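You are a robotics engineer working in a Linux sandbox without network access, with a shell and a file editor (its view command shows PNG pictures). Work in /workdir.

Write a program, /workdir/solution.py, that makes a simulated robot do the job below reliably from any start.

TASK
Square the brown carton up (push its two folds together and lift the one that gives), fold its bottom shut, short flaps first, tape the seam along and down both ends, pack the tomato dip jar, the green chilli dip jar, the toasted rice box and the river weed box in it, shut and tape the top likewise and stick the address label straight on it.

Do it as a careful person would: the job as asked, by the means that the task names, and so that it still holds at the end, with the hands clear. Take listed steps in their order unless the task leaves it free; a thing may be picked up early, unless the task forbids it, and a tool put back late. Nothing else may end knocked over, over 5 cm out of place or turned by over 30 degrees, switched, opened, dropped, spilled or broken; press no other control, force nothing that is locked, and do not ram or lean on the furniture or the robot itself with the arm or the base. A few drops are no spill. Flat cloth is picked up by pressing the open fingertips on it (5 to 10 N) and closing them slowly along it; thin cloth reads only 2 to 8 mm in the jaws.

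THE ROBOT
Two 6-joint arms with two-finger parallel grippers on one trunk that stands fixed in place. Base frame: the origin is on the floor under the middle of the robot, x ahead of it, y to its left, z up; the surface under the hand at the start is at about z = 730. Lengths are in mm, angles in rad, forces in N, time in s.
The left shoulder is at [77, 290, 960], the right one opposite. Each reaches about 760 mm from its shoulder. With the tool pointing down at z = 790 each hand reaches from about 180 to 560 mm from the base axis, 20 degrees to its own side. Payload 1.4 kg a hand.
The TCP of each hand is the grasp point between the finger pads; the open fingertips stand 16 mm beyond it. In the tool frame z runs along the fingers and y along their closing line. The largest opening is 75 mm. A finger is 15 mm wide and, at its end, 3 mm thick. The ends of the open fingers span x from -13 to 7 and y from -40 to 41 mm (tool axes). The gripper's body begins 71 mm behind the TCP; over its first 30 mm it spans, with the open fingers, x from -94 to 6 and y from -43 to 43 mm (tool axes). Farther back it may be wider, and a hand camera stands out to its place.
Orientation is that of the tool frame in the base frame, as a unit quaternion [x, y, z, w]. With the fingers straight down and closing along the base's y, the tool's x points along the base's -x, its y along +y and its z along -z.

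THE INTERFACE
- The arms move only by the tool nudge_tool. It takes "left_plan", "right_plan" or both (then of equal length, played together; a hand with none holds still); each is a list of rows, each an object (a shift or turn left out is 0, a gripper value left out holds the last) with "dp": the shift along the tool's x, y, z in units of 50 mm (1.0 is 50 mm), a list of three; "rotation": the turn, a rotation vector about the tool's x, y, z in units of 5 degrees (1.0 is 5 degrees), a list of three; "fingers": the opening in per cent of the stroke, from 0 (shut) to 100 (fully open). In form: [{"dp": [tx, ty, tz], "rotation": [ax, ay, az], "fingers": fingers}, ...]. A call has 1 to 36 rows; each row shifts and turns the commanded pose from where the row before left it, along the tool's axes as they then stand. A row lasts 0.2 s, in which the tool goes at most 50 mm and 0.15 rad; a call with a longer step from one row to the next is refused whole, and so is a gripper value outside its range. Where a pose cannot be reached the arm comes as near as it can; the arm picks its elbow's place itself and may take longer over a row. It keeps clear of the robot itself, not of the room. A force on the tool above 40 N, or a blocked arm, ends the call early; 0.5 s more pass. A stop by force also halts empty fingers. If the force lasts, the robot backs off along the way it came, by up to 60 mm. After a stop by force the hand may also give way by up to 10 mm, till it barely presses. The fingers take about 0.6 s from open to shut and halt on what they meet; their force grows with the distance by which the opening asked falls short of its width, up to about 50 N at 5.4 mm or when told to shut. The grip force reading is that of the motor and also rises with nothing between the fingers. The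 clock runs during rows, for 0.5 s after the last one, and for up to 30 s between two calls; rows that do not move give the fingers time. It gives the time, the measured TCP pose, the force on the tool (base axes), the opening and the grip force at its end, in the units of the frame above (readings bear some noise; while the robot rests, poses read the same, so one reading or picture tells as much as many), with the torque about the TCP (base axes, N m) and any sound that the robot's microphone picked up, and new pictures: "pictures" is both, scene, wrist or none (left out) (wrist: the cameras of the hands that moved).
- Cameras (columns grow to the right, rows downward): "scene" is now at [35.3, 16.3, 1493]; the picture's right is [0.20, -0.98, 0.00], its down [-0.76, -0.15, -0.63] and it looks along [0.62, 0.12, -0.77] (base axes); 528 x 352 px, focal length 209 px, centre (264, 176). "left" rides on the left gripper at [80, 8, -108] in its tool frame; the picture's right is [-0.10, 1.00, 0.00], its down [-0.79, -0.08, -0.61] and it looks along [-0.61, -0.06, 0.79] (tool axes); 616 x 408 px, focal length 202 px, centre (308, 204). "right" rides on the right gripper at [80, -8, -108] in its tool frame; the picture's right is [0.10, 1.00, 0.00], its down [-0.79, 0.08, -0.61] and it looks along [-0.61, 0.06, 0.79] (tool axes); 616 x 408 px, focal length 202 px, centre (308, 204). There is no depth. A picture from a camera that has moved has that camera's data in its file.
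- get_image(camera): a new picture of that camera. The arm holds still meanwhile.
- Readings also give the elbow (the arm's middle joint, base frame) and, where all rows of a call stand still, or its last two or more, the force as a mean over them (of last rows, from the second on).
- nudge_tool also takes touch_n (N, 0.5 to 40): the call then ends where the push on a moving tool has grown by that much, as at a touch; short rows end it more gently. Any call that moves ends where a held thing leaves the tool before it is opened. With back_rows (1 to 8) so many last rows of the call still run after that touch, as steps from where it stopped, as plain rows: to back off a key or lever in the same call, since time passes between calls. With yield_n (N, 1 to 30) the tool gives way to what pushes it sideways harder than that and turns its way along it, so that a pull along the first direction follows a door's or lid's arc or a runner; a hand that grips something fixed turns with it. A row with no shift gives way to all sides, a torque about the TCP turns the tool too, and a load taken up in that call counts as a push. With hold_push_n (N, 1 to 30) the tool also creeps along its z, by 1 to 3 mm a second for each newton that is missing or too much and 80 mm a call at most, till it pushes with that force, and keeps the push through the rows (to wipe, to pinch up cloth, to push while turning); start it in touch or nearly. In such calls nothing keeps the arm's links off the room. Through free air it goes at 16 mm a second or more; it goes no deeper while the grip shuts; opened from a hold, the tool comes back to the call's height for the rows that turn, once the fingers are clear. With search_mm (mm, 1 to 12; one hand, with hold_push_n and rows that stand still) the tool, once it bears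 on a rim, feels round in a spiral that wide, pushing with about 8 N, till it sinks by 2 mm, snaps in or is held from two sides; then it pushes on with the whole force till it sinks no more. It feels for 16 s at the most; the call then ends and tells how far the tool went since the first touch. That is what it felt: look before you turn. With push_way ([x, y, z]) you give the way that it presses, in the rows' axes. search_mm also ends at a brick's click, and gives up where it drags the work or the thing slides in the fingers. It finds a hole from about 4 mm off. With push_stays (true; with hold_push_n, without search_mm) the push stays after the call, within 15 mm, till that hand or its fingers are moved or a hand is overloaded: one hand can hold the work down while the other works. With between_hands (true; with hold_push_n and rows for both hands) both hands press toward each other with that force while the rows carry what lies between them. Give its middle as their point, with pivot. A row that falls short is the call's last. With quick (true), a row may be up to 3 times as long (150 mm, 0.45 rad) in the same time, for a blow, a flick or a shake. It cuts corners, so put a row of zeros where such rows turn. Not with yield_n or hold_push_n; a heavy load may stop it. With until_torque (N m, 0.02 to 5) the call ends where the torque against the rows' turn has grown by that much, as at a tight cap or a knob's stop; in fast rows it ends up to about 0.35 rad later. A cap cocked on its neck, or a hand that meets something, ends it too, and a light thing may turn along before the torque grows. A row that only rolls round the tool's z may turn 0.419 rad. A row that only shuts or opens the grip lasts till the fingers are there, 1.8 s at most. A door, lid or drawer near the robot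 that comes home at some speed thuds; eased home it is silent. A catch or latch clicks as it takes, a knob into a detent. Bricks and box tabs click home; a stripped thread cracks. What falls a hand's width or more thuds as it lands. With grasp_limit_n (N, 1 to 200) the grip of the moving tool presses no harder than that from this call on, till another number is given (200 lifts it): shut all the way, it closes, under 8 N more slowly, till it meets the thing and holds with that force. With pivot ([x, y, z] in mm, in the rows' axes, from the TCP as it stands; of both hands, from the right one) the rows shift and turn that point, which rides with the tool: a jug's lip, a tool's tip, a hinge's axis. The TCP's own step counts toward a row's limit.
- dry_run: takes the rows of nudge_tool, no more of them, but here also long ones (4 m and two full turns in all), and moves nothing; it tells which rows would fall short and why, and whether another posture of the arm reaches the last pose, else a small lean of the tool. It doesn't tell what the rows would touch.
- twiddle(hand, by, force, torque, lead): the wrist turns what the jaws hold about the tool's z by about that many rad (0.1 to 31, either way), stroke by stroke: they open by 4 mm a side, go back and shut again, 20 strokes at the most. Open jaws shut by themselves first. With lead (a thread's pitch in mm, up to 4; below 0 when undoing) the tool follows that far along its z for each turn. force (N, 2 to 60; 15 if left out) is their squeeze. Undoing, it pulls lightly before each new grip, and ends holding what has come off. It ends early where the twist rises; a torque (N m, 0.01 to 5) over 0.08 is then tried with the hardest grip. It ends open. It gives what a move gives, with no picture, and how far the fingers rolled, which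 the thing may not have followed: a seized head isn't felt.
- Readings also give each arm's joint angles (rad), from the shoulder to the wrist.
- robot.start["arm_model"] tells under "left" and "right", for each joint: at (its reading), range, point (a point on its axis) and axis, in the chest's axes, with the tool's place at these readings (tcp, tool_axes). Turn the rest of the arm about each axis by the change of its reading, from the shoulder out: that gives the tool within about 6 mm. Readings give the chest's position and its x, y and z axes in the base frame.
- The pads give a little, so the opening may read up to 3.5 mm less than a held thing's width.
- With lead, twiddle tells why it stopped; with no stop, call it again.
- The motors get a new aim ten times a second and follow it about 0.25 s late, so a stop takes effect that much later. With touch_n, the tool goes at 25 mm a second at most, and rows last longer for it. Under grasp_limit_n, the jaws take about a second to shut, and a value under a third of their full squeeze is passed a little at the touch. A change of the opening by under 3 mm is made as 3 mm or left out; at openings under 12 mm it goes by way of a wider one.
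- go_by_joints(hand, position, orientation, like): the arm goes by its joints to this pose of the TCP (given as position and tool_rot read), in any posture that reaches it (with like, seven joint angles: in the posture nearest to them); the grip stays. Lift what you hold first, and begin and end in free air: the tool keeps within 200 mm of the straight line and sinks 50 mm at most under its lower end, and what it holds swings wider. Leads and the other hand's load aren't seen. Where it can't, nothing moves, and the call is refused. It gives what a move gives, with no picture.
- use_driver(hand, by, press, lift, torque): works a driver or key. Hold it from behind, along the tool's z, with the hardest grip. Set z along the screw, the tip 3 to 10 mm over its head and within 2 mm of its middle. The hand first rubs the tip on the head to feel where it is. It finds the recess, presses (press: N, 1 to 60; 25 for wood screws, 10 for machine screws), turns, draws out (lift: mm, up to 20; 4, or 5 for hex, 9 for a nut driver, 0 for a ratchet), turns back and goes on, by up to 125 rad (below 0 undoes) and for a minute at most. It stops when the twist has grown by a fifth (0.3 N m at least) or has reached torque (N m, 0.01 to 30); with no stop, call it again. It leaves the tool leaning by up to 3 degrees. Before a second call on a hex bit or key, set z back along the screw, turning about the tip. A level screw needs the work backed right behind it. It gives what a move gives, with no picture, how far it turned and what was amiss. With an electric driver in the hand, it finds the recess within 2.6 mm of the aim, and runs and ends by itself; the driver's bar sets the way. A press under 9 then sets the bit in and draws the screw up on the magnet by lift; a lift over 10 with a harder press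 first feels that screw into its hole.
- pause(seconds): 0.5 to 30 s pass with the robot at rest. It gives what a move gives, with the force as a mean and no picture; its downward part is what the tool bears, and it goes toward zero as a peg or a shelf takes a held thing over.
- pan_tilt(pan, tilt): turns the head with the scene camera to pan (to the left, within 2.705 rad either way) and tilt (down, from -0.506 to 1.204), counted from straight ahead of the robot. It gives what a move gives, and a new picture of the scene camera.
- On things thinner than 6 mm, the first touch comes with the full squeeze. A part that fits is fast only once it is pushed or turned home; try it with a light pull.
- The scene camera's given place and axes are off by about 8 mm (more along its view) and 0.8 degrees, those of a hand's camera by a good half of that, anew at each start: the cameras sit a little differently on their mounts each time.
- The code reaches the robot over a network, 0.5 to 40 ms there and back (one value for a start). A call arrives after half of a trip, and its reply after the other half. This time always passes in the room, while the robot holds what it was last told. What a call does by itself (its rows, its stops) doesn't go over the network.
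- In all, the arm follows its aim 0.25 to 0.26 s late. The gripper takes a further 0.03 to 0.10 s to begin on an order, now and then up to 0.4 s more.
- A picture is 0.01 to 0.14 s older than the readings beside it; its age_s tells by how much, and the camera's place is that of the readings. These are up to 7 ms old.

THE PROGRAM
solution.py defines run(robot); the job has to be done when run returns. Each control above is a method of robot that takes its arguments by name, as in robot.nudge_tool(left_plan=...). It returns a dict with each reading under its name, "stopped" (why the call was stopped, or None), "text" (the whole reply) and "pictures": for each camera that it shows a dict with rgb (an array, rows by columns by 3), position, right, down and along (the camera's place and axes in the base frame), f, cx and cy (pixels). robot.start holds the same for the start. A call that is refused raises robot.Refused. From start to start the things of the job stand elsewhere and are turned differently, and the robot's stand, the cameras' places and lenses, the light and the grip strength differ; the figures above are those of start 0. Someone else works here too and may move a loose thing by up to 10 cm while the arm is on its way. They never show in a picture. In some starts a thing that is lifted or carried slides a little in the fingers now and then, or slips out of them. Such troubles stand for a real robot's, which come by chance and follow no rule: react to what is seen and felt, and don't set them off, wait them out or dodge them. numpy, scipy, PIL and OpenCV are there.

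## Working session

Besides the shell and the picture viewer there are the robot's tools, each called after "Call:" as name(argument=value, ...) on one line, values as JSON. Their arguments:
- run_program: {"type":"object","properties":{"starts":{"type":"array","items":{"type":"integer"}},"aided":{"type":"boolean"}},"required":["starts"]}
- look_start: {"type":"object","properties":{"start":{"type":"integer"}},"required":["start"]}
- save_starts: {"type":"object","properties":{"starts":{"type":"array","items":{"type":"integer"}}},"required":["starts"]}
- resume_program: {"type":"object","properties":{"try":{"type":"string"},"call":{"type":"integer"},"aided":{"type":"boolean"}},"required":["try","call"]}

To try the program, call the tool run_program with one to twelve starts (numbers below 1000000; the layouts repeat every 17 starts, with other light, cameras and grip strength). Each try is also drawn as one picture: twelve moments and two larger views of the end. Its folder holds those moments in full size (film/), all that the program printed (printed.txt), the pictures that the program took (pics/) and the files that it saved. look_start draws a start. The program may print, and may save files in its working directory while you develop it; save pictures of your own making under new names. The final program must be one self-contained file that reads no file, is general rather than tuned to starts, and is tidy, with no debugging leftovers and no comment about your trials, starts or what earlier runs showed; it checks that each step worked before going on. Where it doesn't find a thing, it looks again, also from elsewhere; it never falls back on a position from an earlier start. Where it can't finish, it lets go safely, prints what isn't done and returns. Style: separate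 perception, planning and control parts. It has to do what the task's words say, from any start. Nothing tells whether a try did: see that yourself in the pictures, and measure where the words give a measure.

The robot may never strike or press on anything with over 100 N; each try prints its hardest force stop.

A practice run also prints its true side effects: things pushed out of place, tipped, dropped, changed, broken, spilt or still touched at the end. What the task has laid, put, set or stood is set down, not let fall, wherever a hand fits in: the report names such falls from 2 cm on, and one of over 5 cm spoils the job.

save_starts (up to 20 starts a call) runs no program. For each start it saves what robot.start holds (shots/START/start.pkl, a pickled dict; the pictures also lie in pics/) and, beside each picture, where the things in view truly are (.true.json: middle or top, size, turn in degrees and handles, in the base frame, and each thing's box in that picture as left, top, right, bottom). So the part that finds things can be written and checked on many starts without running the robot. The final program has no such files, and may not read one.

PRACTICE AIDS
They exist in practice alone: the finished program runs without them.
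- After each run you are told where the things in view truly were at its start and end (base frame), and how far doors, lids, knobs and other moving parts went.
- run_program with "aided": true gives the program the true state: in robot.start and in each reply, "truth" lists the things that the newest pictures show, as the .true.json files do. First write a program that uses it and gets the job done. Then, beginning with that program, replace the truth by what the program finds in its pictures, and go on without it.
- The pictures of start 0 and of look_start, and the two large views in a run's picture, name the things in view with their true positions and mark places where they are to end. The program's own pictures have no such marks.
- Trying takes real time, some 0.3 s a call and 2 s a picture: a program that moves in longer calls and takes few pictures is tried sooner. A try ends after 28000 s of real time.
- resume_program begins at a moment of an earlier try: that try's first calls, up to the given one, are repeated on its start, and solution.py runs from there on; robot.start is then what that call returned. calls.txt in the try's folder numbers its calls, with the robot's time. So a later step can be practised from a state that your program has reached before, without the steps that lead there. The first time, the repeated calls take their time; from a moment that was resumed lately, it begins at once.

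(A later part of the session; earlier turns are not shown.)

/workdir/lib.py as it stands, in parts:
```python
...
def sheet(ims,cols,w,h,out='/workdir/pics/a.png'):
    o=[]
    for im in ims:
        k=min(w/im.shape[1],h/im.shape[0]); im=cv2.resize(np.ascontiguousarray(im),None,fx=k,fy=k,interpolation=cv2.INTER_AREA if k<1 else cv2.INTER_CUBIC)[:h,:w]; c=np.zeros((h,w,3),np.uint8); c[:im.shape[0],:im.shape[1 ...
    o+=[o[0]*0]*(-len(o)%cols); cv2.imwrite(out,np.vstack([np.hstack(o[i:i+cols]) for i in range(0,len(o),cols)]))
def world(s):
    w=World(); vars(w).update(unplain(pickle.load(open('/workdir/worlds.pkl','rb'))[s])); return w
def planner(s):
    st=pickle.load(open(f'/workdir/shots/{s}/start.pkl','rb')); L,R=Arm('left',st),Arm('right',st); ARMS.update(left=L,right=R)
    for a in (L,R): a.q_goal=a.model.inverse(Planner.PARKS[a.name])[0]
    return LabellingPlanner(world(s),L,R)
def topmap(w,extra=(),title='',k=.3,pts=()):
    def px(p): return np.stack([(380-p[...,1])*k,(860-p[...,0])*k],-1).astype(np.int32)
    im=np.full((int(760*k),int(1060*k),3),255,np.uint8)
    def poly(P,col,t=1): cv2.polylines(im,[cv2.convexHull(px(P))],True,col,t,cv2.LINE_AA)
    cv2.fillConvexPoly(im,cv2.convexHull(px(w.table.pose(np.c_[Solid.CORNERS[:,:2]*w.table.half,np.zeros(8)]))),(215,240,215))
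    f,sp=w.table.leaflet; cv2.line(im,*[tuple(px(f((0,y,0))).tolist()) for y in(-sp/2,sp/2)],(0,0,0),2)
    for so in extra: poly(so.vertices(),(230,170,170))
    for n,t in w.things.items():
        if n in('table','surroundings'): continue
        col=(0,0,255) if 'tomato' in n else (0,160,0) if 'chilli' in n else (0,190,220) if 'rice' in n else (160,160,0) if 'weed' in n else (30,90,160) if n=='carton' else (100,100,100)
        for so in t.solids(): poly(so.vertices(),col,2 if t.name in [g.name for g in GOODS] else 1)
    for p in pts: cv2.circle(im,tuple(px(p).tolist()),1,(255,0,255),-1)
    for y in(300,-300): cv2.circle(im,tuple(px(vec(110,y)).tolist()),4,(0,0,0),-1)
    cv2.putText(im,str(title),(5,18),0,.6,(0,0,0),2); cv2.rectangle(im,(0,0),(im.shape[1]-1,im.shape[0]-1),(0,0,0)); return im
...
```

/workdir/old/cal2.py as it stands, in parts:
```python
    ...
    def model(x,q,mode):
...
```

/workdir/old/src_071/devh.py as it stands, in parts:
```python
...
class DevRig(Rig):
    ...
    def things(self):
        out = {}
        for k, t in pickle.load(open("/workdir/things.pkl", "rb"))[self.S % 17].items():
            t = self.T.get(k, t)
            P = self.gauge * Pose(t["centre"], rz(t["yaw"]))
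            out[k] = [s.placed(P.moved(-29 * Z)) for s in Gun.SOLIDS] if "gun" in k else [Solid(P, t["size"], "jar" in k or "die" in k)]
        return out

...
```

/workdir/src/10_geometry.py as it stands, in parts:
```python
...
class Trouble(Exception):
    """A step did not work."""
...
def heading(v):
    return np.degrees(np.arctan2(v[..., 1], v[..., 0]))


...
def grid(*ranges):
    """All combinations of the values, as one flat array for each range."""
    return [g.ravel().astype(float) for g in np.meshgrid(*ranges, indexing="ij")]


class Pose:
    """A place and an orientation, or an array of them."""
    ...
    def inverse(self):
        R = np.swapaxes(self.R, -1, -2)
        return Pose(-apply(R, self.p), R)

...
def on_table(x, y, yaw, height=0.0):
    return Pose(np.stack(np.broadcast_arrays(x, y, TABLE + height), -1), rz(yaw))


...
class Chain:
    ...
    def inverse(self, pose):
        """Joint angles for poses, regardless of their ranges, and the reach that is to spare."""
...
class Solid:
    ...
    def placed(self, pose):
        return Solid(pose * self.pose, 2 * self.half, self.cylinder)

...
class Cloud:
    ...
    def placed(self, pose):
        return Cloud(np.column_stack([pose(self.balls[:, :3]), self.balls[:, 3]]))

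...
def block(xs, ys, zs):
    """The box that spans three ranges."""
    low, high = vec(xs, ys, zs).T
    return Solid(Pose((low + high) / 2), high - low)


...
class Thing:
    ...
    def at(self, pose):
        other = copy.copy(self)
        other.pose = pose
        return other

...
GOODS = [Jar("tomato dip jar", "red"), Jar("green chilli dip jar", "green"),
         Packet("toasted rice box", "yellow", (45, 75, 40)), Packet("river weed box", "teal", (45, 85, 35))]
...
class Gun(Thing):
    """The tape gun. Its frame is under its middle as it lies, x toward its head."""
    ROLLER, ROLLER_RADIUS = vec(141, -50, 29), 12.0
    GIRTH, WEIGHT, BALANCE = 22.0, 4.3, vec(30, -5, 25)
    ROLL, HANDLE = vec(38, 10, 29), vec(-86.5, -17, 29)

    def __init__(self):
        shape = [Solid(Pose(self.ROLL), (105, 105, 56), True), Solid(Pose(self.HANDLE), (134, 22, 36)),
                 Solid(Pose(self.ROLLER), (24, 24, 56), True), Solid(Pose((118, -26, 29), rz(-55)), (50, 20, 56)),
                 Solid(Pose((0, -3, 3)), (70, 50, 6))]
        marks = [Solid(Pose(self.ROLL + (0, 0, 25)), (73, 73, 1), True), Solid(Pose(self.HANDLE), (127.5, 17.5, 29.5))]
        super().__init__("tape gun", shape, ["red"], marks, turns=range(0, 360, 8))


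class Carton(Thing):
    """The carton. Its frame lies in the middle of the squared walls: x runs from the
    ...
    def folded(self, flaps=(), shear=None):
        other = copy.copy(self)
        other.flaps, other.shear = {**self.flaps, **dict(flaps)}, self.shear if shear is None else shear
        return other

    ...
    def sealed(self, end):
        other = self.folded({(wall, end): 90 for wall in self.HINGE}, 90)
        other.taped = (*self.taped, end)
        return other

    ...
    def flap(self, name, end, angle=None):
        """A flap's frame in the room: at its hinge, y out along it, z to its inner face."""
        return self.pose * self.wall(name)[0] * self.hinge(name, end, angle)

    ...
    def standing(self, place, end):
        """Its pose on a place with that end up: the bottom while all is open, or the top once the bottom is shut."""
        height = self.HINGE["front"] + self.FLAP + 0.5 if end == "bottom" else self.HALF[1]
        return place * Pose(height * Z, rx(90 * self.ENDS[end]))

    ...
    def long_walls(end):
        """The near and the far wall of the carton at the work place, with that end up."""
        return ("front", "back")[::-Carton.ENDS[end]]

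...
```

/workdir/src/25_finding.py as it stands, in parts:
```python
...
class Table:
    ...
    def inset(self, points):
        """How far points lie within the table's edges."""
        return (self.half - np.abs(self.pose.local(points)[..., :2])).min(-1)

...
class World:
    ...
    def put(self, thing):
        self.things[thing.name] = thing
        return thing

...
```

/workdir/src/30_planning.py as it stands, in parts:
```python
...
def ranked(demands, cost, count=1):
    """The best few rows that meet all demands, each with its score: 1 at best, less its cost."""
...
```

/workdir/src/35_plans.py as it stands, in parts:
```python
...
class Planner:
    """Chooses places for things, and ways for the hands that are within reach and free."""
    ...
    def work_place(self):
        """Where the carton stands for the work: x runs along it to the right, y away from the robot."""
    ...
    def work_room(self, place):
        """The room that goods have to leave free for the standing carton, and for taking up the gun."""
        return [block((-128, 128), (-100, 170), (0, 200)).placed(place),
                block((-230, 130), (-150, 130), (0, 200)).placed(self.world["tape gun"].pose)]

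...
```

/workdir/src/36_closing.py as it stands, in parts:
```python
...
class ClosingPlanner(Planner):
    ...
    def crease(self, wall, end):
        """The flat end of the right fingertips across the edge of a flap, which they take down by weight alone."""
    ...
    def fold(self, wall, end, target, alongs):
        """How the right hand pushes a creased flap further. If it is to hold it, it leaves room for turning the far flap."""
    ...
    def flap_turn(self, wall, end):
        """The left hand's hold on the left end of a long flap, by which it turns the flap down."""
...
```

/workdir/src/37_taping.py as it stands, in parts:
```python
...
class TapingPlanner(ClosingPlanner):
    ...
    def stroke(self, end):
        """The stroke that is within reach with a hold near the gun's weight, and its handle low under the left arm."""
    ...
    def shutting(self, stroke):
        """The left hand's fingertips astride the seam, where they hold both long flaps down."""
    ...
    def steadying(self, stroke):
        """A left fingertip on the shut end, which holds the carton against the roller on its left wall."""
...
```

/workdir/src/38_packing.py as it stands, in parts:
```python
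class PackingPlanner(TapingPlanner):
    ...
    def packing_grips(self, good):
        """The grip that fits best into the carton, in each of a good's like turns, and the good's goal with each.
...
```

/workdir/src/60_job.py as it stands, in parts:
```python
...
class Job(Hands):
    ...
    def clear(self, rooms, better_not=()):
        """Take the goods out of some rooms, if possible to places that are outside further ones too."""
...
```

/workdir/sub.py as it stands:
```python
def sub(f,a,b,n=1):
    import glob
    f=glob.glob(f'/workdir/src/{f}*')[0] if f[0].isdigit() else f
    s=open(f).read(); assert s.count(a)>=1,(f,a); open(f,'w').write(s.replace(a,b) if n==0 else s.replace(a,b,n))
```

```bash
cd /workdir && cat > wp.py <<'E'
from lib import *
import lib
p=planner(5); W=p.world
for n in [g.name for g in GOODS]+['tape gun','surroundings']: W.things.pop(n,None)
rec=[]
def choose2(what,demands,cost):
    r=ranked(demands,cost)
    if not r: rec.append((0,what)); raise Trouble(what)
    row,score=r[0]; rec.append((score+np.broadcast_to(cost,demands[0].suppleness.shape)[row],what,score)); return row
lib.choose=choose2
L,R=p.left,p.right
for a in (L,R): a.q_goal=a.model.inverse(Planner.PARKS[a.name])[0]
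park=L.q_goal
def test(place):
    out={}
    def t(k,f):
        rec.clear()
        try: r=f()
        except Trouble as e: r=None
        out[k]=min(out.get(k,1),min([x[0] for x in rec],default=0)); return r
    for end in ('bottom','top'):
        c=Carton(Pose(),90); c=c.sealed('bottom') if end=='top' else c
        c=W.put(c.at(c.standing(place,end))); near,far=Carton.long_walls(end); L.q_goal=park; e=end[0]
        t('cl'+e,lambda:p.crease('left',end)); c=W.put(c.folded({('left',end):49}))
        t('cr'+e,lambda:p.crease('right',end)); c=W.put(c.folded({('right',end):49}))
        h=t('ft'+e,lambda:p.flap_turn(far,end))
        if h:
            L.holds=(c,h); L.q_goal=L.model.inverse(c.flap(far,end)*h.pose)[0]; L.width=3; L.fingers=0
            t('fr'+e,lambda:p.fold('right',end,p.OVERBENT,(52,44))); c=W.put(c.folded({('right',end):80}))
            t('fl'+e,lambda:p.fold('left',end,p.HELD_DOWN,(-30,-38)))
        L.holds=None; L.q_goal=park; c=W.put(c.folded({('left',end):80,(far,end):40}))
        t('cf'+e,lambda:p.crease(far,end)); t('cn'+e,lambda:p.crease(near,end))
        s=t('st'+e,lambda:p.stroke(end))
        if s: t('sh'+e,lambda:p.shutting(s)); t('sd'+e,lambda:p.steadying(s))
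        c=W.put(c.sealed(end))
        if end=='bottom': t('pin',p.pinch)
        else:
            t('lab',p.label_grip); c=W.put(c.folded({(w,'top'):0 for w in Carton.HINGE}))
            for g in GOODS: t('pk',lambda:p.packing_grips(g))
    return out
k=int(sys.argv[1])
for i,(x,y,yaw) in enumerate(zip(*grid((450,475,500,525),(-105,-135,-165,-195),(-46,-53,-60)))):
    if i%2==k:
        o=test(on_table(x,y,yaw)); w=sorted(o,key=o.get)[:3]
        print(int(x),int(y),int(yaw),' '.join(f'{n}={o[n]:.2f}' for n in w),flush=True)
E
sed -n 40,60p lib.py | cut -c1-200; (OMP_NUM_THREADS=1 python wp.py 0 > /tmp/o0 2>&1 &); OMP_NUM_THREADS=1 python wp.py 1 > /tmp/o1 2>&1; sleep 8; sort -k1,1n -k2,2nr -k3,3nr /tmp/o0 /tmp/o1 | cut -c1-120
```

```text
def world(s):
    w=World(); vars(w).update(unplain(pickle.load(open('/workdir/worlds.pkl','rb'))[s])); return w
def planner(s):
    st=pickle.load(open(f'/workdir/shots/{s}/start.pkl','rb')); L,R=Arm('left',st),Arm('right',st); ARMS.update(left=L,right=R)
    for a in (L,R): a.q_goal=a.model.inverse(Planner.PARKS[a.name])[0]
    return LabellingPlanner(world(s),L,R)
def topmap(w,extra=(),title='',k=.3,pts=()):
    def px(p): return np.stack([(380-p[...,1])*k,(860-p[...,0])*k],-1).astype(np.int32)
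    im=np.full((int(760*k),int(1060*k),3),255,np.uint8)
    def poly(P,col,t=1): cv2.polylines(im,[cv2.convexHull(px(P))],True,col,t,cv2.LINE_AA)
    cv2.fillConvexPoly(im,cv2.convexHull(px(w.table.pose(np.c_[Solid.CORNERS[:,:2]*w.table.half,np.zeros(8)]))),(215,240,215))
    f,sp=w.table.leaflet; cv2.line(im,*[tuple(px(f((0,y,0))).tolist()) for y in(-sp/2,sp/2)],(0,0,0),2)
    for so in extra: poly(so.vertices(),(230,170,170))
    for n,t in w.things.items():
        if n in('table','surroundings'): continue
        col=(0,0,255) if 'tomato' in n else (0,160,0) if 'chilli' in n else (0,190,220) if 'rice' in n else (160,160,0) if 'weed' in n else (30,90,160) if n=='carton' else (100,100,100)
        for so in t.solids(): poly(so.vertices(),col,2 if t.name in [g.name for g in GOODS] else 1)
    for p in pts: cv2.circle(im,tuple(px(p).tolist()),1,(255,0,255),-1)
    for y in(300,-300): cv2.circle(im,tuple(px(vec(110,y)).tolist()),4,(0,0,0),-1)
    cv2.putText(im,str(title),(5,18),0,.6,(0,0,0),2); cv2.rectangle(im,(0,0),(im.shape[1]-1,im.shape[0]-1),(0,0,0)); return im
def fk(s,mark='fail'):
450 -105 -46 ftt=0.00 stt=0.00 pk=0.48
450 -105 -53 ftt=0.00 sdb=0.21 sdt=0.28
450 -105 -60 ftt=0.00 sdt=0.25 sdb=0.28
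450 -135 -46 ftt=0.00 stt=0.00 pk=0.48
450 -135 -53 ftt=0.00 sdb=0.22 stt=0.30
450 -135 -60 sdb=0.23 sdt=0.31 ftt=0.35
450 -165 -46 ftt=0.00 stt=0.00 pk=0.39
450 -165 -53 ftt=0.00 stt=0.01 sdb=0.30
450 -165 -60 sdt=0.14 sdb=0.18 pk=0.48
450 -195 -46 ftt=0.00 stt=0.00 stb=0.30
450 -195 -53 stt=0.00 pk=0.46 ftt=0.48
450 -195 -60 sdb=0.24 sdt=0.29 stt=0.42
475 -105 -46 ftt=0.10 sdb=0.41 pk=0.48
475 -105 -53 sdt=0.22 sdb=0.41 pk=0.48
475 -105 -60 sdb=0.05 sdt=0.09 pk=0.48
475 -135 -46 stt=0.20 pk=0.46 ftt=0.47
475 -135 -53 sdb=0.38 sdt=0.44 pk=0.48
475 -135 -60 sdb=0.18 sdt=0.29 pk=0.48
475 -165 -46 stt=0.01 pk=0.38 stb=0.54
475 -165 -53 sdt=0.16 sdb=0.35 pk=0.48
475 -165 -60 sdt=0.04 sdb=0.28 pk=0.48
475 -195 -46 stt=0.00 stb=0.11 pk=0.30
475 -195 -53 sdt=0.29 sdb=0.39 stt=0.43
475 -195 -60 sdt=0.11 sdb=0.15 pk=0.48
500 -105 -46 pin=0.40 sdt=0.43 pk=0.48
500 -105 -53 sdt=0.31 sdb=0.41 pk=0.48
500 -105 -60 sdb=0.05 sdt=0.07 pk=0.48
500 -135 -46 sdt=0.43 pk=0.45 pin=0.58
500 -135 -53 sdt=0.28 sdb=0.39 pk=0.48
500 -135 -60 sdt=0.09 sdb=0.10 pk=0.48
500 -165 -46 stb=0.37 pk=0.37 pin=0.44
500 -165 -53 sdt=0.17 sdb=0.38 pk=0.48
500 -165 -60 sdt=0.12 sdb=0.26 pk=0.48
500 -195 -46 stb=0.00 stt=0.10 pin=0.19
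500 -195 -53 sdt=0.20 sdb=0.36 pk=0.44
500 -195 -60 sdt=0.07 sdb=0.27 pk=0.48
525 -105 -46 crb=0.06 sdt=0.29 pin=0.38
525 -105 -53 sdt=0.21 crb=0.27 sdb=0.28
525 -105 -60 sdt=0.00 sdb=0.12 crb=0.19
525 -135 -46 crb=0.33 pin=0.33 pk=0.43
525 -135 -53 sdt=0.12 sdb=0.32 pk=0.48
525 -135 -60 sdt=0.00 sdb=0.14 pk=0.48
525 -165 -46 pin=0.03 stb=0.34 pk=0.36
525 -165 -53 sdt=0.00 pin=0.19 sdb=0.31
525 -165 -60 sdt=0.00 sdb=0.24 pk=0.48
525 -195 -46 stb=0.00 stt=0.00 pin=0.08
525 -195 -53 sdt=0.02 sdb=0.24 pin=0.32
525 -195 -60 sdt=0.00 sdb=0.14 pk=0.48
```

```bash
cd /workdir && cat > /tmp/e.py <<'E'
from sub import sub
sub('35','''grid(range(400, 580, 10), range(-260, -80, 10), (-46, -52, -58))''','''grid(range(460, 541, 5), range(-200, -99, 5), (-47, -50, -53, -56))''')
sub('35','''np.hypot(x - 480, y + 160) + np.abs(yaw + 52) * 2''','''np.hypot(1.5 * (x - 487), y + 130) + np.abs(yaw + 50) * 4''')
E
python3 /tmp/e.py; cat > t.py <<'E'
from lib import *
ims=[]
for s in range(17):
    p=planner(s); pl=p.work_place(); foot=pl(np.column_stack(grid((-108,108),(-78,78),(20,))))
    print(s,pl.p[:2],round(heading(pl.R[:,0])),'inset',p.world.table.inset(foot).min().round(),end=' | ')
    ims.append(topmap(p.world,[block((-108,108),(-78,78),(0,100)).placed(pl),*p.work_room(pl)],s))
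sheet(ims,5,280,200)
E
python t.py
```

```text
0 [ 460. -130.] -50 inset 79.0 | 1 [ 485. -130.] -50 inset 49.0 | 2 [ 475. -165.] -50 inset 168.0 | 3 [ 485. -130.] -50 inset 48.0 | 4 [ 500. -130.] -50 inset 15.0 | 5 [ 490. -130.] -50 inset 17.0 | 6 [ 495. -130.] -50 inset 16.0 | 7 [ 485. -130.] -50 inset 61.0 | 8 [ 485. -130.] -50 inset 41.0 | 9 [ 485. -130.] -50 inset 60.0 | 10 [ 460. -130.] -50 inset 82.0 | 11 [ 485. -130.] -50 inset 56.0 | 12 [ 485. -130.] -50 inset 59.0 | 13 [ 510. -130.] -50 inset 17.0 | 14 [ 485. -130.] -50 inset 39.0 | 15 [ 460. -130.] -50 inset 87.0 | 16 [ 465. -130.] -50 inset 88.0 | 
```

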